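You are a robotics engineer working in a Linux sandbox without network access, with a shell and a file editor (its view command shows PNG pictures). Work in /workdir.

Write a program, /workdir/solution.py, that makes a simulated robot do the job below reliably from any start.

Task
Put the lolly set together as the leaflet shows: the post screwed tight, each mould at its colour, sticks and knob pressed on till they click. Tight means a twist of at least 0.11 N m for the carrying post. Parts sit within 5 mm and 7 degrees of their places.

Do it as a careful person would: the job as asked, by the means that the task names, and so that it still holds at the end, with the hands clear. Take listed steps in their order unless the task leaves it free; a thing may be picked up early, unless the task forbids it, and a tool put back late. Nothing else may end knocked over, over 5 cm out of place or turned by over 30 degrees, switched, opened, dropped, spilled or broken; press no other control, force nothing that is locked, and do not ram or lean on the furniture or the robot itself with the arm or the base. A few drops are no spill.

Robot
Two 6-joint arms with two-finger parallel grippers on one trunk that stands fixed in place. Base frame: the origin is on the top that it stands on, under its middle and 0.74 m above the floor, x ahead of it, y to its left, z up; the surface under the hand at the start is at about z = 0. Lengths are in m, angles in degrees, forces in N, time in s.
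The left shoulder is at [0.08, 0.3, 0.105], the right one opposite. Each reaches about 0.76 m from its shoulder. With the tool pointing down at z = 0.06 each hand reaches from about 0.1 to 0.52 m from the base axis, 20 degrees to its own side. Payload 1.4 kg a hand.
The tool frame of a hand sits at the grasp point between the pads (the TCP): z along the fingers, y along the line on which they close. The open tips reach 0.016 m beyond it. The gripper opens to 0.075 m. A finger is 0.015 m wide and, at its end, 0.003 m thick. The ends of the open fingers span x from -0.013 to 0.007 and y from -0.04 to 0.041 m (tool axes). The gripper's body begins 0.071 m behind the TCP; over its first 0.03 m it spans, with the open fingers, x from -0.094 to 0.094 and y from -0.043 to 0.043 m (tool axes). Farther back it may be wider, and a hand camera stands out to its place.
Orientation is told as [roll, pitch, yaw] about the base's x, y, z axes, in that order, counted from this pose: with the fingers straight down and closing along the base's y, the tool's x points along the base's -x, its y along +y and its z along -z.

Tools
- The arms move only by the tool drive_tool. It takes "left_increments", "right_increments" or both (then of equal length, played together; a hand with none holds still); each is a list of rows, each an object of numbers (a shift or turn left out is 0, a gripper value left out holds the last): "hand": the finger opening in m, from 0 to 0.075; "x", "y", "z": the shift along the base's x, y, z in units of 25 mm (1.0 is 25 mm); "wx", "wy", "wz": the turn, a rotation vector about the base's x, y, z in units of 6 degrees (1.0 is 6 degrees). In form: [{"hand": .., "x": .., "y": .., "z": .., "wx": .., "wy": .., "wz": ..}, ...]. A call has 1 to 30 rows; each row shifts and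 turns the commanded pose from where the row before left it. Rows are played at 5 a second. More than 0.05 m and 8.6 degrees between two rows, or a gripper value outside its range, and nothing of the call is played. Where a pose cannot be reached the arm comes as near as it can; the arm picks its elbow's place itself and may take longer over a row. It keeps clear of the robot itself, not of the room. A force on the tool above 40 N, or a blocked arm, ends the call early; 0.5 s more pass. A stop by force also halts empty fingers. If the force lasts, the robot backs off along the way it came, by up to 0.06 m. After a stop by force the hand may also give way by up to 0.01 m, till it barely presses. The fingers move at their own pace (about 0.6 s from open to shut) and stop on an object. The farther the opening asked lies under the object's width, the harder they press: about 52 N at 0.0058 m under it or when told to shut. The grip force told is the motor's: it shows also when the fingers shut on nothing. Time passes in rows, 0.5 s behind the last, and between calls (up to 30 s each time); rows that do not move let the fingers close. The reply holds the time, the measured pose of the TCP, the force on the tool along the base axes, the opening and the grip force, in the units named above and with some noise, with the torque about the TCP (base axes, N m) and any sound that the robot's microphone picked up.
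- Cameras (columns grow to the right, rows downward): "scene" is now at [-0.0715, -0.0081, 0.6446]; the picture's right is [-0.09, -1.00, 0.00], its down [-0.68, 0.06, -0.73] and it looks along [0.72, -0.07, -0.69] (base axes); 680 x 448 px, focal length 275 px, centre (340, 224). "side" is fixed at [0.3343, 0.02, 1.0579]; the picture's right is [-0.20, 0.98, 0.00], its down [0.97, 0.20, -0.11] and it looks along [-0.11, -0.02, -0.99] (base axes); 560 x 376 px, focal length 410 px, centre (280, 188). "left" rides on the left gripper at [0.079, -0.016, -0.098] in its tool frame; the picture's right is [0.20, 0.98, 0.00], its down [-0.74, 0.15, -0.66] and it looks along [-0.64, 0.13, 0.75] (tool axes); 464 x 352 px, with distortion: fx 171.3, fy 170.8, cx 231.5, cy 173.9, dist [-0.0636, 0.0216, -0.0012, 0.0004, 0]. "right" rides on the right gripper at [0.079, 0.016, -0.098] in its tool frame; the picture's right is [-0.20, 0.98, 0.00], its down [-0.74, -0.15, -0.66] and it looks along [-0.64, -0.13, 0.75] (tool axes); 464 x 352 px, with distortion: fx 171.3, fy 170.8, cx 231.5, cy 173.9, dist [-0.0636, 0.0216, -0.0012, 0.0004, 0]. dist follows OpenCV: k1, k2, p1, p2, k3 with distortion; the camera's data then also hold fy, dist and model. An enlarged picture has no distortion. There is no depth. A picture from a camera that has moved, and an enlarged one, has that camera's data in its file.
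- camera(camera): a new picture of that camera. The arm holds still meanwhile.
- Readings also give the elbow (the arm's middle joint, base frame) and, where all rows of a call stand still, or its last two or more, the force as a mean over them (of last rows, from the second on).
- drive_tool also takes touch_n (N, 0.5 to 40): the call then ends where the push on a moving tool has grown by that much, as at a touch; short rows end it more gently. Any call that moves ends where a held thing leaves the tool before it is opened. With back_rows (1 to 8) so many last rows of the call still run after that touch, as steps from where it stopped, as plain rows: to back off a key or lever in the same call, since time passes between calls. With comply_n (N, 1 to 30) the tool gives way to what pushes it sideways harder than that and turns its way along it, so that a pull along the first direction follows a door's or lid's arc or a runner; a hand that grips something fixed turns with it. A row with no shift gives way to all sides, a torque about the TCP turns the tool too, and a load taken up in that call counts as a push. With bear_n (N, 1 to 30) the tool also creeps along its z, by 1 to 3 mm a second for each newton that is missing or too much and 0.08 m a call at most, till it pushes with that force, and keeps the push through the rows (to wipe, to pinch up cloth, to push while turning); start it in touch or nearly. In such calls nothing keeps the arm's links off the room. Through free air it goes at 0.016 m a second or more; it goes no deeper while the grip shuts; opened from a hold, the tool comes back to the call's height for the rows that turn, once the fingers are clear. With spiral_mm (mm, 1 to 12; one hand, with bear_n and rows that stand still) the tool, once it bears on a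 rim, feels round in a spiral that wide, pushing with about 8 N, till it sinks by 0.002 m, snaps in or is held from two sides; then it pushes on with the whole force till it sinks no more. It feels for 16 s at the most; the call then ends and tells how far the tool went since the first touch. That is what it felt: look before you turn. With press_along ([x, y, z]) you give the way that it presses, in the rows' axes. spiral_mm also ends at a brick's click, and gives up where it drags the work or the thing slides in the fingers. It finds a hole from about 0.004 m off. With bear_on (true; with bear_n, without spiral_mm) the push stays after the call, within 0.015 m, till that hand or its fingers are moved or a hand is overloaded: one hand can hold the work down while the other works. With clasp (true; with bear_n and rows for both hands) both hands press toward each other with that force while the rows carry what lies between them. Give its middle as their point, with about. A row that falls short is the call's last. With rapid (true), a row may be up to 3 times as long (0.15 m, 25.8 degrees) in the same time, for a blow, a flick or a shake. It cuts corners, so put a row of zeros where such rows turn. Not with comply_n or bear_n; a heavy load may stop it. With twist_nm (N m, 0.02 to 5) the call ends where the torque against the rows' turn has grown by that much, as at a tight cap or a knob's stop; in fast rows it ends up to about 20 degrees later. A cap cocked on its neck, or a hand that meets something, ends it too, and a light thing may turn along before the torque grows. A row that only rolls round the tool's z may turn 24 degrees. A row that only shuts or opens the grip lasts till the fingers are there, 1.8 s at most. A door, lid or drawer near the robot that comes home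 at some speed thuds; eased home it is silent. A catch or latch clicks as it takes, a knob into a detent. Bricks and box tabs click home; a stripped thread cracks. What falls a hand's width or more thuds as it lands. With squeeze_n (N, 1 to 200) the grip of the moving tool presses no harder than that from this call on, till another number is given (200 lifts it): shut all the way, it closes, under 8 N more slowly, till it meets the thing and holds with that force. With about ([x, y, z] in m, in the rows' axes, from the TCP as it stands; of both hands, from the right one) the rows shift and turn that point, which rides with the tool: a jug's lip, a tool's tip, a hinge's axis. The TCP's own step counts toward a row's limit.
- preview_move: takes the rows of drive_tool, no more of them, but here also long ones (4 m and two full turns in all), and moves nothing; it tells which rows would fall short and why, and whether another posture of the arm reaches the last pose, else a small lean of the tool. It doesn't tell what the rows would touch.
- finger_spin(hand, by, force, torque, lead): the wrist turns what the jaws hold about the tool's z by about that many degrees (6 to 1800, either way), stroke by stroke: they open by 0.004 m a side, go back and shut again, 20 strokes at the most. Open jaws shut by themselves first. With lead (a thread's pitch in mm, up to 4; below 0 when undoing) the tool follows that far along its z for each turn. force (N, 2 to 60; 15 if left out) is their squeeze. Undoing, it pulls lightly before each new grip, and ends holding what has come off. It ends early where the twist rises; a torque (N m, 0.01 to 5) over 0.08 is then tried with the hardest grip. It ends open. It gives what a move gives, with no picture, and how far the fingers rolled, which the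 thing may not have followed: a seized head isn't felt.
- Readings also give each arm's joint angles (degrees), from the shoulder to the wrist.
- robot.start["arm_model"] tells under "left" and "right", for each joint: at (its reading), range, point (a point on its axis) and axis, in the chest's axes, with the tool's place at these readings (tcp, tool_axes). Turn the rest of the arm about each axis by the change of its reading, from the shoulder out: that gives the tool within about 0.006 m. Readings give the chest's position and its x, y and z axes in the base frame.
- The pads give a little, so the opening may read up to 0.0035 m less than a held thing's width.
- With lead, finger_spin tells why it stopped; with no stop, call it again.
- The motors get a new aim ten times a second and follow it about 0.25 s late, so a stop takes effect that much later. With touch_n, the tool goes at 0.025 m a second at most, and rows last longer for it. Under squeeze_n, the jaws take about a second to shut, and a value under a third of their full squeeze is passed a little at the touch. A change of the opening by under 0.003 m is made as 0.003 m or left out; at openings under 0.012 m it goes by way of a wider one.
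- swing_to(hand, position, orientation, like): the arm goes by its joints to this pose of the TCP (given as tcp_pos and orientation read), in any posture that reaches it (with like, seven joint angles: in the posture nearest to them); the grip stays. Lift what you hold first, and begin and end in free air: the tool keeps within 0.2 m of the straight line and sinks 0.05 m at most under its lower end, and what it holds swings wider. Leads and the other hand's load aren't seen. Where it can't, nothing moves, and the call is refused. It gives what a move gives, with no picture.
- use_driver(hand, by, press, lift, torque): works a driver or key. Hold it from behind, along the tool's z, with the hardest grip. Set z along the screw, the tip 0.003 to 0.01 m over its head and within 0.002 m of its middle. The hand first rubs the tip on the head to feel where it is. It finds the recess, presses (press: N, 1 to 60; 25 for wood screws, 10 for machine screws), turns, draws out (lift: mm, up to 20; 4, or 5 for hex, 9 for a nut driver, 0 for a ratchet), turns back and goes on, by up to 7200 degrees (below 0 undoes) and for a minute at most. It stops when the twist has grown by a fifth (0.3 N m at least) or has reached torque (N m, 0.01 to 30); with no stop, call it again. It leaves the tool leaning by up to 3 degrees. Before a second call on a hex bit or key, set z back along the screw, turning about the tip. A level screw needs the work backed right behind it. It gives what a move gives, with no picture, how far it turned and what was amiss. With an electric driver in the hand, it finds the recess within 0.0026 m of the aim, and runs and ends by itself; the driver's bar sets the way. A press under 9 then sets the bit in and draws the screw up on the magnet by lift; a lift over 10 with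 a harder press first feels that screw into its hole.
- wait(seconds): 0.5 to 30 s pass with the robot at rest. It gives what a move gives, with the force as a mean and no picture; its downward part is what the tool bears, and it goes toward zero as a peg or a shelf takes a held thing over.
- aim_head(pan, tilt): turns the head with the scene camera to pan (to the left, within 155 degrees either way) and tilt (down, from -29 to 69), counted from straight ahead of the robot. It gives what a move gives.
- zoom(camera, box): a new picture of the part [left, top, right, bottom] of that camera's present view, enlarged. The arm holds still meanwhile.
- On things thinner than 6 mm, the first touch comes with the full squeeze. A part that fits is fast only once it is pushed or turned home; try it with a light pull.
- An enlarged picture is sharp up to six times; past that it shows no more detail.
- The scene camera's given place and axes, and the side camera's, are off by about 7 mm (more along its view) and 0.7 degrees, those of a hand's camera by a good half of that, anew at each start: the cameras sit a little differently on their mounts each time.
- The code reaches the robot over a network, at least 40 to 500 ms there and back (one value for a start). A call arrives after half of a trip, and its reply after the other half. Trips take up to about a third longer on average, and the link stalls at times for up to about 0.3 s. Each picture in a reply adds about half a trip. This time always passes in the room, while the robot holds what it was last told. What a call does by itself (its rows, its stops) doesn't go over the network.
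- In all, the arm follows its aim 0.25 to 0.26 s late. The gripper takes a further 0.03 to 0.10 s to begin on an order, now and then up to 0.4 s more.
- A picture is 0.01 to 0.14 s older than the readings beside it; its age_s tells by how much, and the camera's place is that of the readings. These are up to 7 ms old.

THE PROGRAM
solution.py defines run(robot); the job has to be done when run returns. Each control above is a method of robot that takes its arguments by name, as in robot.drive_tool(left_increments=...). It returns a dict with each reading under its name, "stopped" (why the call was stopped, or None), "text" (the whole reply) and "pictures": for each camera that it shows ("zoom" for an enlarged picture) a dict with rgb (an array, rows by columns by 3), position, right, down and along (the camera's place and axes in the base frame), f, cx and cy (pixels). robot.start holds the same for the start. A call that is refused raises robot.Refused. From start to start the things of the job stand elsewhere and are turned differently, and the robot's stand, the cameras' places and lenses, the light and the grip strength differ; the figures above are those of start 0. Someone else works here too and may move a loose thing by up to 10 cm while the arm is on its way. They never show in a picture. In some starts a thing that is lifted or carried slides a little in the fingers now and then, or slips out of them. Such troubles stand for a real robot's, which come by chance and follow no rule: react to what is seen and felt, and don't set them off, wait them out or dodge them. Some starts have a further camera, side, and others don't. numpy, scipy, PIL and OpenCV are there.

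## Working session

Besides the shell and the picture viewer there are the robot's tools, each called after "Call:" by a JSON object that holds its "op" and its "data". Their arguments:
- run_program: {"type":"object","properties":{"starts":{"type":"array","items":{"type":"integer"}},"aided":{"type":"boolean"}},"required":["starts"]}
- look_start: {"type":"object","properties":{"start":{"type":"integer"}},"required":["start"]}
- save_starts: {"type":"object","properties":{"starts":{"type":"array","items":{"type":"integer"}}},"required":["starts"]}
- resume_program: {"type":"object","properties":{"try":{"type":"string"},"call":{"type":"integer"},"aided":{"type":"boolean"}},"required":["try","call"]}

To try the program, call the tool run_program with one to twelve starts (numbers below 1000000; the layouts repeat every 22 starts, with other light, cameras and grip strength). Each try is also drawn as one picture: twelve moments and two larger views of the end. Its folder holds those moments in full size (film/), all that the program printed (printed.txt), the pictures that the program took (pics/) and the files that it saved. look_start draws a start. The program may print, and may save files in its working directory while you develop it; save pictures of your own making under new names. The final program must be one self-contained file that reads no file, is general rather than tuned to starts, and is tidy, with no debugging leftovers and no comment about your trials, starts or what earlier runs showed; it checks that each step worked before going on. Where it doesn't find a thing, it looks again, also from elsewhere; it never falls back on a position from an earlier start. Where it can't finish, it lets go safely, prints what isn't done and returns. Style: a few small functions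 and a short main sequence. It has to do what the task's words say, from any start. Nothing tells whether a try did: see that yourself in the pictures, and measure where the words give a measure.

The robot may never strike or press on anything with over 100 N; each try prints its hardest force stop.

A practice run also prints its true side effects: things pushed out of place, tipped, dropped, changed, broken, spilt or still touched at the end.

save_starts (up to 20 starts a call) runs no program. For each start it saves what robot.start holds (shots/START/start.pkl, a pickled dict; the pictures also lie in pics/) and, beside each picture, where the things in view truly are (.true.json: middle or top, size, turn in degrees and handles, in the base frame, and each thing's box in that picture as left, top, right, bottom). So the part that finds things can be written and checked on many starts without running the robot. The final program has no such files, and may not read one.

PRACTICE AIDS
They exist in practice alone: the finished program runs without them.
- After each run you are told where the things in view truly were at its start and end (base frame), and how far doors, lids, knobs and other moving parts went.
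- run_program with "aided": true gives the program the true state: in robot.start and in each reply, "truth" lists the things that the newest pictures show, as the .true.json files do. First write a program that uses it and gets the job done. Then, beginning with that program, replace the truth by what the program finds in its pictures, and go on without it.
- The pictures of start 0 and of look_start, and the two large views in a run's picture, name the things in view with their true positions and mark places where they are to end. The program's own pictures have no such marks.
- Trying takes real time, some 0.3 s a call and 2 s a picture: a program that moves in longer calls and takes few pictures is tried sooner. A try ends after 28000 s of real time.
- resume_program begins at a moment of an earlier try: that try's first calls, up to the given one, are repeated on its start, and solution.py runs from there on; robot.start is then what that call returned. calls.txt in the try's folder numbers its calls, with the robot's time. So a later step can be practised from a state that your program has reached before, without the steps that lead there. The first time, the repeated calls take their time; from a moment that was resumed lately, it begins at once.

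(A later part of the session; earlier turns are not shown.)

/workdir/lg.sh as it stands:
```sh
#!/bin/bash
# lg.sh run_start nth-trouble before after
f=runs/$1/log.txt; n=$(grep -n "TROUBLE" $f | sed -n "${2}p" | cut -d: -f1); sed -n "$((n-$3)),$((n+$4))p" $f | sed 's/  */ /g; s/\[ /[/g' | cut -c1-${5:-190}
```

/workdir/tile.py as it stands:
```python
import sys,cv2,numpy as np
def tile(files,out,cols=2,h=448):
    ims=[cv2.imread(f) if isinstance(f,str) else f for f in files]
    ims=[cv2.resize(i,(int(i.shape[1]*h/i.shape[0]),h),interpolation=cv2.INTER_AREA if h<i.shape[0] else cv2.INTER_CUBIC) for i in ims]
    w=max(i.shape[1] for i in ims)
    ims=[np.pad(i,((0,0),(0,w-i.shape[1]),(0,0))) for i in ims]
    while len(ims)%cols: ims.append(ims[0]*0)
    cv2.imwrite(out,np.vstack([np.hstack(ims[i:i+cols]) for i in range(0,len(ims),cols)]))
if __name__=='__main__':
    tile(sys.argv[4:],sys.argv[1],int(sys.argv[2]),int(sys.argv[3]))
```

View /tmp/a.jpg

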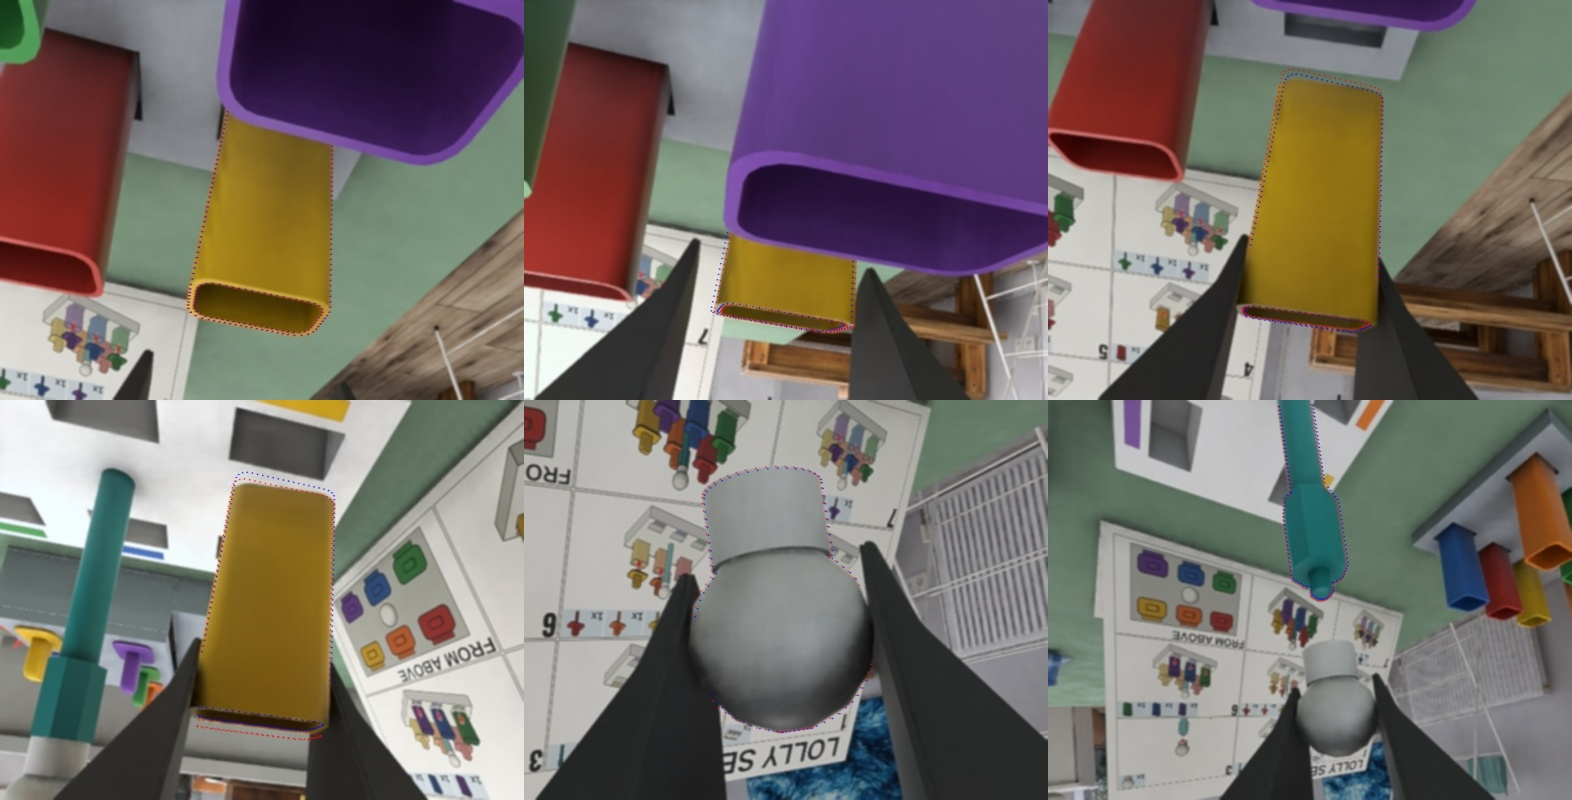

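```bash
cd /workdir && python tile.py /tmp/a.jpg 2 600 runs/020_start2/d051* runs/020_start2/d052*; grep -m1 "errors \[" runs/020_start2/log.txt | sed 's/  */ /g'; sed -n '/#446 fit/,/#456 </p' runs/020_start2/log.txt | sed 's/  */ /g' | cut -c1-170; grep "route" runs/020_start2/log.txt | tail -2; echo S3; ./lg.sh 020_start3 2 8 6; echo S10;  ./lg.sh 020_start10 1 12 22
```

```text
 610.6 #301 seated 1 fast 1 errors [-0.46 0.37 -0.15 0.05 -1.96 4.63 0.05 0.03 0.35 -1.1 1.06 0.54 -1.13 -0.25 0.24 0.29 1.33 5.43 1.97 0.22 -0.56] [ 0.85 0.15 0.16 3.21 1.35 -2.46 0.06 0.05 0.26 -0.96 -1.06 3.03 -1.28 -0.02 -0.25 -0.24 17.34 12.23 -1.76 -0.12 -0.71]
 942.6 #446 fit hand1 yellow mould pic 51 share 0.83 n 126/151 moved [0.2 0.0 0.0 | 0.1 -0.2 0.1] vs truth [-0.4 10.1 0.8 | 0.2 -0.7 -179.7]
 942.6 #447 fit hand1 stand pic 52 share 0.97 n 116/119 moved [1.1 0.3 -0.1 | 0.0 -0.0 0.1] vs truth [2.1 10.1 -0.1 | 0.0 -0.0 0.3]
 942.6 #447 > LOWER left:yellow mould (388.6 1.1 5.9 y-0.7 t0.0) 0.0280
 945.5 #448 slid l z132 [0.3 0.1 0.6 | 0.0 -0.1 0.0] F[ 0.7 0. -0.4] M[-0.02 0.02 -0.01] dq[ 0. -0.03 0.17 -0.11 0.1 0. ] w25.4 push 0
 948.2 #449 slid l z117 [-0.2 0.5 -3.1 | 0.4 0.4 -0.0] F[ 1.8 -2.2 0.6] M[ 0.01 0.02 -0.03] dq[-0.03 -0.46 0.09 -0.2 -0.04 -0.07] w25.4 push 0
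 963.2 #454 slid l z104 [3.0 -1.4 6.1 | -0.6 -0.8 0.1] F[1. 0.1 1.7] M[ 0.03 -0.03 -0.01] dq[-0.1 0.25 0.85 -0.02 0.11 -0.08] w25.4 push 0
 966.9 #455 slid l z82 [1.7 0.2 26.7 | -1.4 -2.5 -0.1] F[ 0.3 -1.4 10.2] M[ 0.18 -0.05 0.04] dq[ 0.07 2.66 1.49 -1.28 0.67 -0.24] w25.4 push 0
 969.1 #456 slid l z82 [1.7 0.4 26.1 | -1.3 -2.5 -0.1] F[-2. 0.8 9.5] M[ 0.18 -0.07 0. ] dq[ 0.07 3.42 1.95 -0.68 0.74 -0.17] w25.4 push 2
 969.1 #456 < lower 0.0261 44.1s
 975.7 #458   route l 3 0.1s [ 35. -45. 125.  40.   0.   0.]
 984.5 #466   route l 3 0.1s [-43.  33.  60.  71. -11. -46.]
S3
1263.1 #594 > LET_GO right:orange stick
1270.6 #597 slid r z191 [-13.2 -20.7 -32.2 | -7.1 4.6 -0.5] F[0. 0. 0.8] M[-0.04 -0.03 0.03] dq[-0.15 -1.14 -2.26 -5.04 -0.19 -0.6 ] w39.3 push 0
1276.2 #600 fit hand1 orange stick pic 78 share 0.85 n 114/134 moved [0.3 1.9 1.4 | -1.5 0.3 -0.6] vs truth [-19.8 1.9 0.7 | 0.2 0.9 178.9]
1276.2 #600 > FETCH red stick
1276.2 #600 > BEST_STATION [red stick]
1276.2 #600 > TAKE red stick right tilt85 w24 cost7.7
1276.2 #600 route r 3 0.1s [-54. 12. 114. 72. -18. 50.]
1290.6 #602 REPLY drive_tool stopped in row 30 (right hand): the force on the tool passed its limit at 46 N (the readings are from after the stop); the commanded pose is now the measured one
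1290.6 #602 TROUBLE in take the right arm was held up: stopped in row 30 (right hand): the force on the tool passed its limit at 46 N (the readings are from after the stop); the commanded po
1290.6 #602 > GET_BEARINGS 
1290.6 #602 > FREE_HAND left:None
1290.6 #602 > FREE_HAND right:None
1295.8 #604 slid r z214 [-4.1 -3.1 -11.6 | -3.1 2.7 0.1] F[0.8 0. -0.2] M[-0.03 0.03 -0.01] dq[-0.66 0.29 -1.02 0.99 -4.11 -0.93] w39.3 push 0
1295.8 #604 route r 1 0.0s [-35. -45. 125. 40. 0. 0.]
1300.2 #607 fit locate 1.7s stand pic 79 share 1.00 n 397/398 moved [0.1 -0.0 0.0 | 0.0 0.0 0.0] vs truth [-19.2 1.4 0.0 | 0.0 -0.0 -0.4]
S10
1101.3 #490 > DELIVER right:yellow stick
1101.3 #491 > INSERT right:yellow stick
1101.3 #491 route r 2 0.0s [71. 9. 78. 69. 2. 9.]
1110.0 #495 fit hand1 yellow stick pic 59 share 0.80 n 120/150 moved [-0.1 0.2 -0.0 | -0.7 0.5 -0.0] vs truth [-6.6 10.4 0.7 | 1.3 1.8 179.8]
1110.0 #496 fit hand1 yellow mould pic 60 share 1.00 n 143/143 moved [-0.2 2.5 0.1 | 0.8 -0.4 -0.1] vs truth [-6.1 11.1 0.1 | 0.8 -0.4 -0.1]
1110.0 #496 > LOWER right:yellow stick (181.6 36.5 94.1 y150.9 t0.9) 0.0070
1113.2 #497 slid r z191 [0.6 1.2 -1.1 | 0.1 -0.1 -0.1] F[0.9 2.2 1.6] M[0.05 -0.02 -0.02] dq[-0.01 -0.16 -0.07 0.32 -0.1 -0.06] w22.2 push 0
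1117.8 #498 slid r z133 [0.7 -0.0 0.1 | 0.3 -0.1 -0.0] F[-0.3 -0.8 -1.4] M[0. 0. 0.04] dq[0.11 0.21 -0.28 0.35 0.01 0.07] w22.2 push 0
1127.2 #501 slid r z120 [-0.5 -1.0 12.0 | 1.1 -0.2 0.2] F[-0.4 -1.5 5.5] M[-0.18 0.03 0.01] dq[0.07 1.26 1.14 -1.26 0.2 0.19] w22.2 push 0
1129.5 #502 slid r z119 [0.1 -1.2 12.6 | 1.1 -0.4 -0.1] F[-1. -0.9 6.2] M[-0.17 0.03 -0.04] dq[0.09 1.34 1.17 -1.3 -0.04 -0.06] w22.2 push 0
1131.9 #503 slid r z119 [-0.6 -1.0 11.2 | 1.1 -0.3 -0.0] F[0.1 -0.4 7.3] M[-0.18 0.06 -0.05] dq[0.03 1.91 1.52 -0.15 0.1 -0.05] w22.2 push 2
1131.9 #503 < lower 0.0112 41.9s
1131.9 #503 TROUBLE in insert the yellow stick does not go into its seat
1131.9 #503 > GET_BEARINGS 
1131.9 #503 > FREE_HAND left:None
1131.9 #503 > FREE_HAND right:yellow stick
1138.5 #505 slid r z206 [0.1 -1.2 -2.1 | -0.3 0.3 0.0] F[-0.3 -1.2 -1.5] M[-0.01 0.01 0.01] dq[0.18 0.04 -0.47 0.06 0.26 0.13] w22.2 push 0
1138.5 #505 route r 3 0.1s [-35. -45. 125. 40. 0. 0.]
1147.4 #510 fit locate 3.2s stand pic 61 share 1.00 n 404/406 moved [0.0 -0.0 0.0 | 0.0 0.0 -0.0] vs truth [-5.6 10.1 0.0 | 0.0 0.0 -0.2]
1147.4 #511 fit still=False yellow mould pic 62 share 0.00 n 0/149 moved [0.0 0.0 0.0 | 0.0 0.0 0.0] vs truth [-140.9 464.3 -66.0 | 0.0 0.0 61.8]
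1147.4 #512 fit still=False yellow mould pic 63 share 0.00 n 0/149 moved [0.0 0.0 0.0 | 0.0 0.0 0.0] vs truth [-140.9 464.3 -66.0 | 0.0 0.0 61.8]
1147.4 #513 fit locate 2.7s yellow mould pic 64 share 0.54 n 68/125 moved [-1.9 4.8 -1.8 | 6.0 1.9 -0.6] vs truth [89.2 -102.2 -106.1 | 55.1 81.3 -49.1]
1147.4 #513 seated 4 fast 4 errors [-0.2 0.43 0.33 2.38 -0.15 2.47 0.05 0.03 0.31 -1.07 2.04 -3.58 0.6 -0.44 -0.02 -0.01 6.6 9.75 -2.36 0.08 -1.16] [0.42 0.13 0.43 3.6 0.96 1.19 0.05 0.05 0.
1147.4 #513 > SET_DOWN right:yellow stick
1147.4 #513 > BEST_WAYSTATION yellow stick [right tilt20 w24 cost0.0]
1147.4 #513 < best_waystation [(279.1 -199.8 64.7 y-95.2 t0.5) right tilt20 w24 cost0.7] 5.0s
1147.4 #513 route r 2 0.1s [25. -17. 109. 66. 9. 28.]
1163.9 #517 fit hand1 yellow stick pic 65 share 0.91 n 137/151 moved [-1.2 0.3 -0.3 | 0.3 1.1 -0.1] vs truth [-5.3 9.0 0.3 | 0.7 1.6 -0.1]
1163.9 #518 fit hand1 tall rack pic 66 share 0.97 n 141/145 moved [-0.6 0.1 0.2 | -0.1 -0.1 0.1] vs truth [-3.9 8.9 0.1 | 0.1 0.4 -0.1]
1163.9 #518 > LOWER right:yellow stick (278.3 -199.8 64.7 y-95.1 t0.4) 0.0070
1166.9 #519 slid r z162 [0.1 -0.5 -0.8 | -0.1 -0.1 -0.2] F[0. -0.3 -0.1] M[0.02 -0.06 0.02] dq[-0.01 0.09 -0.26 0.19 -0.2 -0.15] w22.2 push 0
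1171.4 #520 slid r z104 [-0.2 -1.1 0.5 | -0.1 0.2 -0.0] F[-0.9 0.4 0.1] M[-0.04 0.01 0.02] dq[0.28 -0.06 0.17 -0.29 0.13 0.25] w22.2 push 0
1177.9 #522 slid r z91 [0.1 -0.4 1.6 | 0.0 0.1 -0.1] F[0.3 0.3 1.6] M[-0.03 0.01 -0.01] dq[0.14 -0.03 0.41 -0.45 0.07 0.05] w22.2 push 0
1180.3 #523 slid r z90 [-0.1 -0.5 0.5 | -0.1 0.1 -0.4] F[-0.7 -0.1 0.2] M[-0.02 0.03 0.02] dq[0.03 -0.08 0.18 -0.29 -0.16 -0.34] w22.2 push 0
1182.6 #524 slid r z90 [-0.8 -0.0 -0.9 | -0.2 0.3 -0.1] F[0.4 -0.9 1.5] M[-0.02 -0.01 0. ] dq[-0.12 0.21 0.56 0.63 -0.22 -0.27] w22.2 push 2
```

View /tmp/a.jpg

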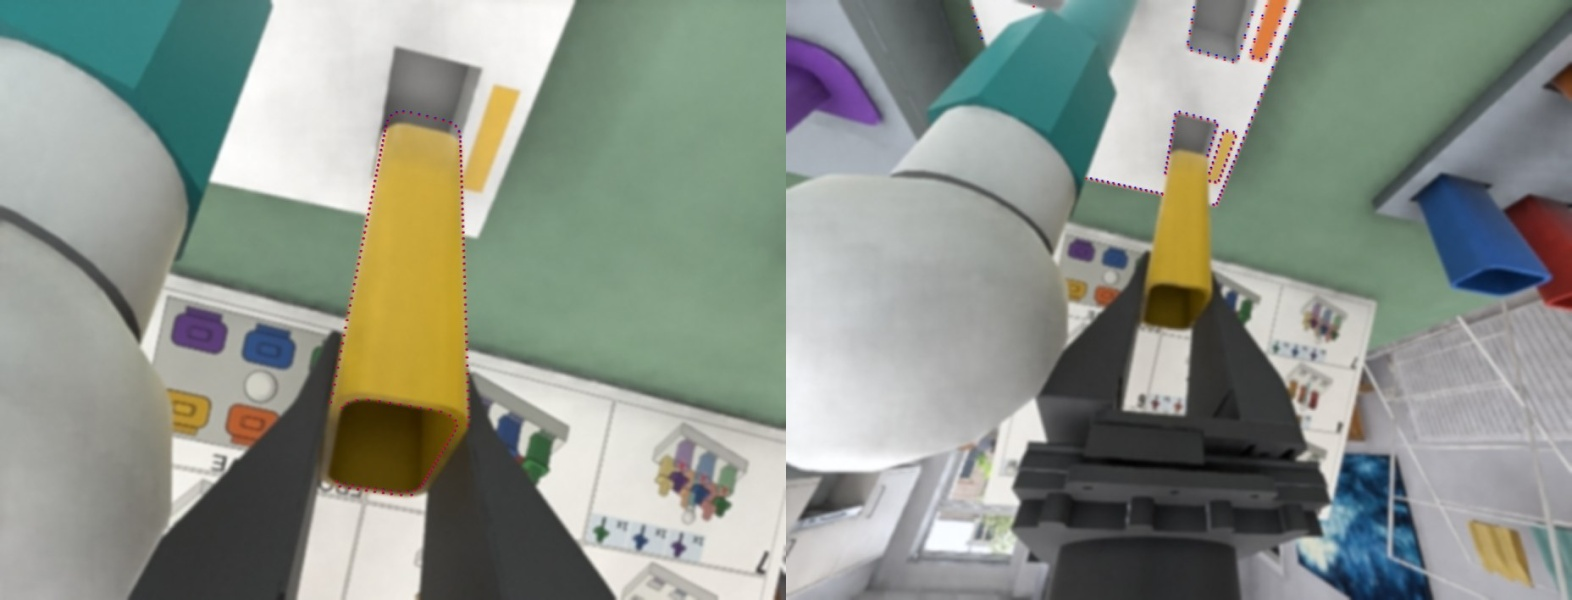

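```bash
cd /workdir && wc -l src/*.py && cat src/skills.py
```

```text
   175 src/arm.py
    85 src/calibrate.py
    68 src/cell.py
    38 src/devkit.py
    38 src/exp1.py
    33 src/exp10.py
    49 src/exp11.py
    36 src/exp2.py
    34 src/exp3.py
    12 src/exp4.py
    14 src/exp5.py
    29 src/exp6.py
    27 src/exp7.py
    39 src/exp8.py
    15 src/exp9.py
    38 src/expbase.py
    66 src/expkit.py
   225 src/fit.py
    74 src/grips.py
   135 src/kin.py
   112 src/main.py
   247 src/plan.py
   103 src/room.py
   231 src/skills.py
   241 src/survey.py
    51 src/things.py
  2215 total

# ---------------------------------------------------------------- handling the parts


def first_good(fits):
    """The first of the fits that is clearly good, or else the best one."""
    best = None
    for found in fits:
        best = found if best is None or found.merit() > best.merit() + 0.07 else best
        if best.share > 0.75:
            break
    return best


def sight(cell, arm, name, slack, search=0.008):
    """Look with a hand's camera where a thing exactly is, and note that unless the thing is hidden."""
    at, shape = cell.things[name], SHAPES[name]
    view, pivot = arm.look(apply(at, shape.corners), 0.03 if name == "stand" else 0.25), pose(apply(at, shape.centre))
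    found = first_good(fit_thing(cell, view, name, pivot @ turn("z", yaw) @ inv(pivot) @ at, slack, search)
                       for yaw in (0, -7, 7, -14, 14))
    if not found.hidden():
        if found.share < 0.45:
            raise Trouble("the %s is not where it was" % name)
        cell.place(name, found.at)


def sight_held(cell, arm):
    """Look how the part lies in the fingers."""
    name, tool = arm.holds, arm.tool()
    view = arm.look(apply(tool @ arm.held, SHAPES[name].corners), 0.25)
    found = first_good(fit_thing(cell, view, name, tool @ turn("y", lean) @ arm.held, (3, 0.5, 3, 0.7, 4, 0.7), search, tool)
                       for search in (0.004, 0.015) for lean in (0, -10, 10, -22, 22, -40, 40))
    if not found.hidden():
        if found.share < 0.45:
            raise Trouble("the %s has shifted in the fingers" % name)
        arm.held = inv(tool) @ found.at


def hover(cell, arm, tool):
    travel(cell, arm, arm.need(tool))
    arm.settle(tool, 0.003)


def take(cell, name, option):
    """Come down on a part and close the fingers on it."""
    arm, grip, lift = option.arm, option.grip, kind_of(name).lift_at(cell.things[name])

    def tool(height):
        return raised(cell.things[name] @ option.hold, height)

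    arm.grip(min(arm.width(), grip.width + PLAY))
    hover(cell, arm, tool(lift))
    arm.grip(grip.width + PLAY)
    sight(cell, arm, name, (5, 5, 1.5, 1.5, 1.5, 6), 0.012)
    arm.slide(tool(lift), shake=1)
    arm.slide(tool(0), shake=0.8)
    sight(cell, arm, name, (1.5, 1.5, 1, 0.5, 0.5, 2), 0.004)
    arm.settle(tool(0), 0.0015)
    arm.grip(0)
    if abs(arm.width() - grip.width + 0.001) > 0.004:
        raise Trouble("the fingers missed the %s" % name)
    arm.holds, arm.span = name, grip.width
    arm.held = inv(min(grip.tools, key=lambda hold: np.abs(hold - option.hold).sum()))


def lift_out(cell, arm):
    """Lift the part that the fingers have closed on."""
    name = arm.holds
    above = raised(arm.tool(arm.aim), kind_of(name).lift_at(cell.things[name]))
    arm.slide(above, shake=0.7, push=0)
    arm.settle(above, 0.004)
    sight_held(cell, arm)


def let_go(cell, arm):
    """Open the fingers, rise off the part and look at it."""
    name, tool = arm.holds, arm.tool()
    cell.things[name], arm.holds = tool @ arm.held, None
    arm.play([arm.joints()] * 3, push=0)
    arm.grip(arm.span + PLAY)
    above = raised(tool, kind_of(name).lift_at(cell.things[name]))
    arm.slide(above, shake=0.5)
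    arm.settle(above, 0.004)
    sight(cell, arm, name, (3, 3, 2, 3, 3, 4))


def held_option(arm):
    """The grip in which an arm holds its part, as it has turned out."""
    return Option(0, arm, Grip(inv(arm.held), kind_of(arm.holds).copies, arm.span, 0), inv(arm.held))


def turn_for(cell, arm, at, push=0):
    """Choose which way round the held part goes to a pose. False if the arm cannot bring it there."""
    best = best_hold(cell.room(arm), kind_of(arm.holds), held_option(arm).grip, at, push=push, spare=0)
    if best:
        arm.held = inv(best[1])
    return bool(best)


def lower(cell, arm, at, entry):
    """Lower the held part from straight above to a pose, taking aim before it gets to the entry. Gives how high it stays."""
    def tool(height):
        return raised(at, height) @ inv(arm.held)

    arm.slide(tool(kind_of(arm.holds).lift_at(at)), shake=1)
    arm.slide(tool(entry + 0.007), shake=1)
    arm.settle(tool(entry + 0.007), 0.0008)
    arm.slide(tool(max(entry - 0.006, 0)), pace=0.002, shake=0.8)
    arm.slide(tool(0), pace=0.003, shake=0.8)
    arm.slide(tool(0), shake=0.7, push=2.5)
    return arm.tool()[2, 3] - tool(0)[2, 3]


def set_down(cell, arm):
    """Put the held part down at a waystation, to be taken in another grip."""
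    kind = kind_of(arm.holds)
    at, _ = best_waystation(cell, arm.holds, [held_option(arm)], spare=0)
    turn_for(cell, arm, at)
    hover(cell, arm, raised(at, kind.lift_at(at)) @ inv(arm.held))
    sight_held(cell, arm)
    if tilt_of(at) < 30 and at[2, 3] > 0.002:
        rack = cell.things[kind.rack]
        sight(cell, arm, kind.rack, (3, 3, 1, 0.2, 0.2, 1.5), 0.005)
        at = cell.things[kind.rack] @ inv(rack) @ at
    if lower(cell, arm, at, kind.entry) > 0.008:
        raise Trouble("the %s does not come down where it should" % arm.holds)
    let_go(cell, arm)


def press_home(arm):
    """Push straight down, harder and harder, till the held part clicks."""
    tool = arm.tool()
    for push in range(4, kind_of(arm.holds).push + 1, 4):
        if not arm.clicked:
            arm.slide(tool, shake=0.6, push=push)
    arm.slide(arm.tool(), shake=0.5, push=0)
    return arm.clicked


def insert(cell, arm):
    """Bring the held part over its seat, aim by eye, lower it in and, if the grip allows, press it home."""
    name, kind = arm.holds, kind_of(arm.holds)
    host = SEATS[name][0]
    hover(cell, arm, raised(seat_of(name, cell.things), kind.lift) @ inv(arm.held))
    sight_held(cell, arm)
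    cell.place("stand", cell.things["stand"])
    sight(cell, arm, host, {"stand": (4, 4, 1, 0.2, 0.2, 2), "post": (2, 2, 0.2, 0.2, 0.2, 4)}.get(host, (2, 2, 0.3, 1, 1, 2)))
    arm.clicked = False
    if lower(cell, arm, seat_of(name, cell.things), kind.entry) > kind.loose and not arm.clicked:
        raise Trouble("the %s does not go into its seat" % name)
    fast = not kind.push or (name != "post" and pressing(kind, held_option(arm).grip) and press_home(arm)) or arm.clicked
    cell.seated.append(name)
    cell.fast |= {name} if fast else set()
    let_go(cell, arm)
    if not cell.at_seat(name):
        raise Trouble("the %s has not stayed in its seat" % name)


def stroke_range(cell, arm, turned):
    """From and to which angles the hand can turn about the post; they lie a whole number of its flats apart."""
    def reach(sign):
        angles = itertools.takewhile(lambda a: rate(cell.room(arm), turned(a), arm.span, 0, KINDS["post"].push) is not None,
                                     range(15 * sign, 76 * sign, 15 * sign))
        return ([0] + list(angles))[-1]

    high, low = reach(1), reach(-1)
    length = min((high - low) // 45 * 45, 90)
    if not length:
        raise Trouble("there is no room to turn the post")
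    end = 15 * ((high + low - length) // 30)
    return end + length, end


def screw_tight(cell, arm):
    """Turn the post clockwise, stroke by stroke, till the twist is well above what is asked."""
    axis, tool, angle, twists = pose(cell.things["post"][:3, 3]), arm.tool(arm.aim), 0, [0]

    def turned(degrees):
        return axis @ turn("z", degrees) @ inv(axis) @ tool

    start, end = stroke_range(cell, arm, turned)
    for _ in range(1800 // (start - end)):
        arm.slide(turned(angle), shake=0.6, push=KINDS["post"].push)
        while angle > end:
            angle = max(end, angle - (22.5 if twists[-1] < 0.14 else 4))
            arm.follow([turned(angle + 1), turned(angle)], pace=0.012)
            twists.append(arm.reply[arm.side + "_moment"][2])
            if min(twists[-2:]) > 0.28 or min(twists[-6:]) > 0.2:
                return True
        arm.play([arm.aim] * 3, push=0)
        tool = raised(tool, min(0, arm.tool()[2, 3] - tool[2, 3]) / 2)
        arm.grip(arm.span + PLAY)
        arm.follow([turned(a) for a in range(end + 15, start + 1, 15)], pace=0.02)
        angle = start
        arm.settle(turned(angle), 0.0025)
        arm.grip(0)
        if abs(arm.width() - arm.span) > 0.004:
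            raise Trouble("the fingers missed the post")
    return False


def fasten(cell, name):
    """Take hold of a part that stands loose in its seat, and screw or press it home."""
    option = next(iter(fastening_options(cell, name, cell.things)), None)
    if option is None:
        raise Trouble("no hand can get at the %s to fasten it" % name)
    arm = option.arm
    take(cell, name, option)
    arm.clicked = False
    fast = screw_tight(cell, arm) if name == "post" else press_home(arm)
    cell.fast |= {name} if fast else set()
    let_go(cell, arm)
    sight(cell, arm, "stand", (6, 6, 1, 0.2, 0.2, 6), 0.015)


def carry_stand(cell, goal):
    """Carry the stand by its knob to a pose, just above the table, in as many strokes as it takes."""
    for _ in range(6):
        path = Floor(cell).path(goal)
        if len(path) < 3:
            return
        option, poses = longest_stroke(cell, path)
        arm = option.arm
        take(cell, "knob", option)
        handle = inv(poses[0]) @ arm.tool(arm.aim)
        arm.slide(raised(poses[0] @ handle, CARRY_LIFT), pace=0.002, shake=0.6, push=-2.5)
        arm.follow([raised(at @ handle, CARRY_LIFT) for at in poses[1:]], pace=0.008, shake=0.5)
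        arm.slide(poses[-1] @ handle, pace=0.003, shake=0.5, push=0)
        cell.place("stand", poses[-1])
        let_go(cell, arm)
        sight(cell, arm, "stand", (6, 6, 1, 0.2, 0.2, 5), 0.015)
```

```bash
cd /workdir && cat src/main.py src/arm.py
```

```text
# ---------------------------------------------------------------- the job


def rise(cell):
    """Bring the hands up from their start and out of the scene camera's view."""
    for arm in cell.arms:
        arm.slide(pose(arm.tool()[:3, 3] + (-0.02, 0, 0.08)) @ turn("y", -25) @ DOWN, pace=0.012)
        arm.swing(arm.need(shift(0.3, arm.base[1, 3], 0.28) @ turn("y", -35) @ DOWN))
        arm.swing(arm.park)


def free_hand(cell, arm):
    """After a mishap: keep a loose part that is still well held, let go of anything else, and rise clear."""
    if np.abs(arm.aim - arm.park).max() <= 3 and not arm.holds:
        return
    arm.play([arm.joints()] * 3, push=0)
    if arm.holds in cell.seated or abs(arm.width() - arm.span) > 0.005:
        arm.holds = None
    if not arm.holds:
        arm.grip(max(arm.width(), arm.span) + PLAY * (arm.reply[arm.side + "_grasp_force"] > 3))
    tool = arm.tool()
    for height in (0.075, 0.05, 0.025):
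        if all(arm.solve(raised(tool, height * k), 0) is not None for k in (0.5, 1)):
            return arm.slide(raised(tool, height), shake=0.5)


def get_bearings(cell):
    """Find all things anew, measure the arms if that is still to do, and see which parts are in their seats."""
    for arm in cell.arms:
        free_hand(cell, arm)
    survey(cell)
    for arm in cell.arms:
        if not arm.calibrated:
            calibrate(cell, arm)
    for name in ORDER:
        if name not in cell.things and not cell.holder(name):
            cell.things[name] = look_around(cell, name)
    cell.seated = [name for name in ORDER if not cell.holder(name) and cell.at_seat(name)]
    cell.fast = {name for name in cell.seated if name in cell.fast or not kind_of(name).push}


def fetch(cell, name):
    """Bring the stand to where this step's parts go on best, and pick the part up."""
    step = next(step for step in STEPS if name in step)
    goal = best_station(cell, [other for other in step if other not in cell.seated]) if "knob" in cell.fast else None
    if goal is not None:
        carry_stand(cell, goal)
    choices = options(cell, name, cell.things[name], cell.things)
    option = to_seat(cell, name, choices, cell.things) or best_waystation(cell, name, choices)[1]
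    take(cell, name, option)
    lift_out(cell, option.arm)


def deliver(cell, arm):
    name, kind = arm.holds, kind_of(arm.holds)
    if not still_there(cell, cell.head.look(apply(cell.things["stand"], STAND.corners)), "stand"):
        raise Trouble("the stand has moved")
    if turn_for(cell, arm, seat_of(name, cell.things), pressing(kind, held_option(arm).grip)):
        insert(cell, arm)
    else:
        set_down(cell, arm)


def put_on(cell, name):
    """Get a part fast in its seat, from wherever it is."""
    for _ in range(9):
        if name in cell.fast:
            return
        holder = next((arm for arm in cell.arms if arm.holds), None)
        if holder:
            deliver(cell, holder) if holder.holds == name else set_down(cell, holder)
        elif name in cell.seated:
            fasten(cell, name)
        else:
            fetch(cell, name)
    raise Trouble("the %s does not get home" % name)


def assemble(cell):
    """Work through the leaflet, looking at everything anew at the start, after each mishap and at the end."""
    for _ in range(20):
        try:
            get_bearings(cell)
            if cell.fast == set(ORDER):
                return
            for name in ORDER:
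                put_on(cell, name)
        except Trouble as trouble:
            print("Looking again, because", trouble)


def stand_down(cell):
    """Put down what is still held and bring the hands clear."""
    for arm in cell.arms:
        try:
            free_hand(cell, arm)
            if arm.holds:
                set_down(cell, arm)
            park(cell, arm)
        except Trouble as trouble:
            print("The %s arm stays where it is, because %s" % (arm.side, trouble))


def run(robot):
    cell = Cell(robot)
    rise(cell)
    cell.head = Head(robot)
    assemble(cell)
    stand_down(cell)
    missing = [name for name in ORDER if name not in cell.fast]
    print("Not done: " + ", ".join(missing) if missing else "The lolly set is put together.")

# ---------------------------------------------------------------- an arm, its camera and its errors

PARK = np.array([35, -45, 125, 40, 0, 0], float)
GIVE = np.array([0.74, 0.74, 0.74, 5.9, 6.4, 6.2])  # degrees that each joint yields to a newton metre
SHAKE = np.array([1.0, 1.2, -1.2, 1.2, 1.0, 1.0])
# What the readings leave out, give or take: the joints' offsets and their flex under gravity, shift and turn of the
# hand's camera, shift and lean of the arm's foot (mm and degrees).
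ERRORS = np.r_[0, 0, 0, 0, 0, 0, 0.04, 0.03, 0.3, -1.0, 0, 0, 0, 0, 0, 0, 0, 0, -1.5, 0, -0.6]
ERROR_SPREAD = np.r_[1, 1, 1, 4, 3, 3, 0.04, 0.06, 0.15, 0.3, 4, 4, 6, 0.4, 0.4, 0.4, 12, 10, 4, 0.3, 0.4]


class Trouble(Exception):
    """A step did not work out."""


def camera_frame(picture):
    return pose(picture["position"], np.array([picture["right"], picture["down"], picture["along"]]).T)


def bent(q, errors):
    """By how many degrees the joints truly differ from their readings q."""
    lean = np.radians(q[1:4].sum() - 180)
    pitch = -1.37 * np.sin(lean)
    elbow = 4.57 * np.cos(np.radians(q[1] + q[2] - 103.8)) + pitch
    shoulder = 7.43 * np.sin(np.radians(q[1])) + elbow
    side = 0.5 * np.cos(lean) * np.sin(np.radians(q[4]))
    return errors[:6] + np.r_[0, errors[6:10] * (shoulder, elbow, pitch, side), 0]


def zoom_box(picture, frame, points, border=0.15):
    """The part of a camera's picture that shows the points."""
    size = np.array(picture["rgb"].shape[1::-1])
    p = apply(inv(frame), points)
    p = p[:, :2] / np.maximum(p[:, 2:], 0.02)
    p *= 1 - 0.05 * ("dist" in picture) * np.minimum((p ** 2).sum(1, keepdims=True), 2)
    p = p * picture["f"] + (picture["cx"], picture["cy"])
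    half = size / 2 * np.clip((1 + 2 * border) * (np.ptp(p, axis=0) / size).max(), 1 / 6, 1)
    middle = np.clip((p.min(0) + p.max(0)) / 2, half, size - half)
    return [int(round(v)) for v in np.r_[middle - half, middle + half]]


class Arm:
    """One arm. Its poses are true ones: the errors of its readings are taken off."""

    def __init__(self, robot, side):
        self.robot, self.side = robot, side
        self.base = shift(0.06, 0.3 if side == "left" else -0.3)
        self.reply, self.lens, self.push = robot.start, robot.start["pictures"][side], 0.0
        self.take_stock()
        self.mount = inv(self.order) @ camera_frame(self.lens)
        self.set_errors(ERRORS)
        self.white, self.calibrated, self.clicked, self.other = 1.0, False, False, None
        self.holds, self.held, self.span = None, None, 0.0
        self.park = PARK * (1 if side == "left" else -1, 1, 1, 1, 1, 1)

    def joints(self):
        return inverse(self.base, read_pose(self.reply, self.side))

    def width(self):
        return self.reply[self.side + "_width"]

    def set_errors(self, errors):
        self.errors = errors
        self.camera = self.mount @ pose(errors[10:13] / 1000, rot(np.radians(errors[13:16])))
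        self.foot = self.base @ pose(errors[16:19] / 1000, rot(np.radians([errors[19], errors[20], 0])))

    def frames(self, q=None):
        q = self.joints() if q is None else q
        return link_frames(self.foot, q + bent(q, self.errors))

    def tool(self, q=None):
        return self.frames(q)[-1]

    def eye(self, q=None):
        return self.tool(q) @ self.camera

    def solve(self, tool, least=2.0):
        """The readings at which the tool is truly at this pose; None where it cannot get."""
        true = inverse(self.foot, tool)
        if margin(true) < least:
            return None
        q = true - bent(true - bent(true, self.errors), self.errors)
        return q if margin(q) >= least else None

    def need(self, tool):
        q = self.solve(tool, 0.0)
        if q is None:
            raise Trouble("a pose is out of the %s arm's reach" % self.side)
        return q

    def levers(self, q):
        """How far the tool sinks, in metres a radian, as each joint turns."""
        return (forward(self.base, q)[2, 3] - np.array([forward(self.base, q + e)[2, 3] for e in np.eye(6) * 0.1])) / np.radians(0.1)

    def leaning(self, q, push):
        """The pose to order for the soft joints to stay at q while the tool pushes straight down with so many newtons."""
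        return forward(self.base, q + push * self.levers(q) * GIVE if push else q)

    def take_stock(self):
        self.aim = self.joints()
        self.order = self.leaning(self.aim, self.push)

    def drive(self, rows, **options):
        try:
            self.reply = self.robot.drive_tool(**{self.side + "_increments": rows}, **options)
        except self.robot.Refused as refusal:
            self.push = 0.0
            self.take_stock()
            raise Trouble("the %s arm refused a move: %s" % (self.side, refusal))
        self.clicked |= any(word in self.reply.get("heard", "") for word in ("click", "snap"))
        if self.reply["stopped"] or any("out of reach" in key for key in self.reply):
            self.push = 0.0
            self.take_stock()
            raise Trouble("the %s arm was held up: %s" % (self.side, self.reply["stopped"] or "out of reach"))

    def play(self, postures, push=None):
        """Run through joint postures, one a row, while the downward push changes to a new value."""
        rows, pushes = [], np.linspace(self.push, self.push if push is None else push, len(postures) + 1)[1:]
        for self.aim, self.push in zip(postures, pushes):
            step = step_between(self.order, self.leaning(self.aim, self.push))
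            parts = int(max(np.linalg.norm(step[:3]) / 0.045, np.linalg.norm(step[3:]) / 0.14)) + 1
            values = np.r_[step[:3] / 0.025, np.degrees(step[3:]) / 6] / parts
            rows += [dict(zip(("x", "y", "z", "wx", "wy", "wz"), values.tolist()))] * parts
            self.order = stepped(self.order, step)
        for first in range(0, len(rows), 30):
            self.drive(rows[first:first + 30])

    def swing(self, goal):
        """Go by the joints to a posture, starting and ending gently."""
        start = self.aim
        far = np.linalg.norm(self.tool(goal)[:3, 3] - self.tool(start)[:3, 3])
        rows = int(max(np.abs(goal - start).max() / 4, far / 0.02)) + 2
        self.play([start + (goal - start) * (1 - np.cos(np.pi * k / rows)) / 2 for k in range(1, rows + 1)])

    def follow(self, tools, pace=0.005, shake=0.0, push=None):
        """Go straight from pose to pose, so many metres a row. Shaking frees the joints from their friction."""
        line = []
        for start, end in zip([self.tool(self.aim)] + tools, tools):
            step = step_between(start, end)
            rows = int(max(np.linalg.norm(step[:3]), 0.15 * np.linalg.norm(step[3:])) / pace) + 1
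            line += [self.need(stepped(start, step * k / rows)) for k in range(1, rows + 1)]
        sizes = np.r_[np.ones(len(line)), np.linspace(0.9, 0.3, 6), 0] * shake if shake else np.zeros(len(line))
        self.play([line[min(k, len(line) - 1)] + SHAKE * size * (-1) ** k for k, size in enumerate(sizes)], push)

    def slide(self, tool, **manner):
        self.follow([tool], **manner)

    def miss(self, tool):
        step = step_between(self.tool(), tool)
        return np.linalg.norm(step[:3]) + 0.05 * np.linalg.norm(step[3:])

    def settle(self, tool, within=0.0012):
        """Come to rest at a pose in free air, as closely as the joints' friction lets the arm."""
        goal = self.need(tool)
        for _ in range(4):
            self.play([goal + SHAKE * size * (-1) ** k for k, size in enumerate(np.r_[np.linspace(1, 0.2, 10), 0])])
            self.take_stock()
            if self.miss(tool) < within:
                break

    def grip(self, opening):
        opening = float(np.clip(opening, 0, 0.075))
        if abs(opening - self.width()) > 0.003:
            self.drive([{"hand": opening}] + [{}] * 2)

    def snap(self, points, border=0.15):
        """An enlarged picture of the points, and the joint readings at which it was taken."""
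        box_ = zoom_box(self.lens, self.eye(), points, border)
        picture = self.robot.zoom(camera=self.side, box=box_)["pictures"]["zoom"]
        return picture, inverse(self.base, camera_frame(picture) @ inv(self.mount))

    def look(self, points, border=0.15):
        picture, q = self.snap(points, border)
        return View(picture, self.eye(q), self.white)
```

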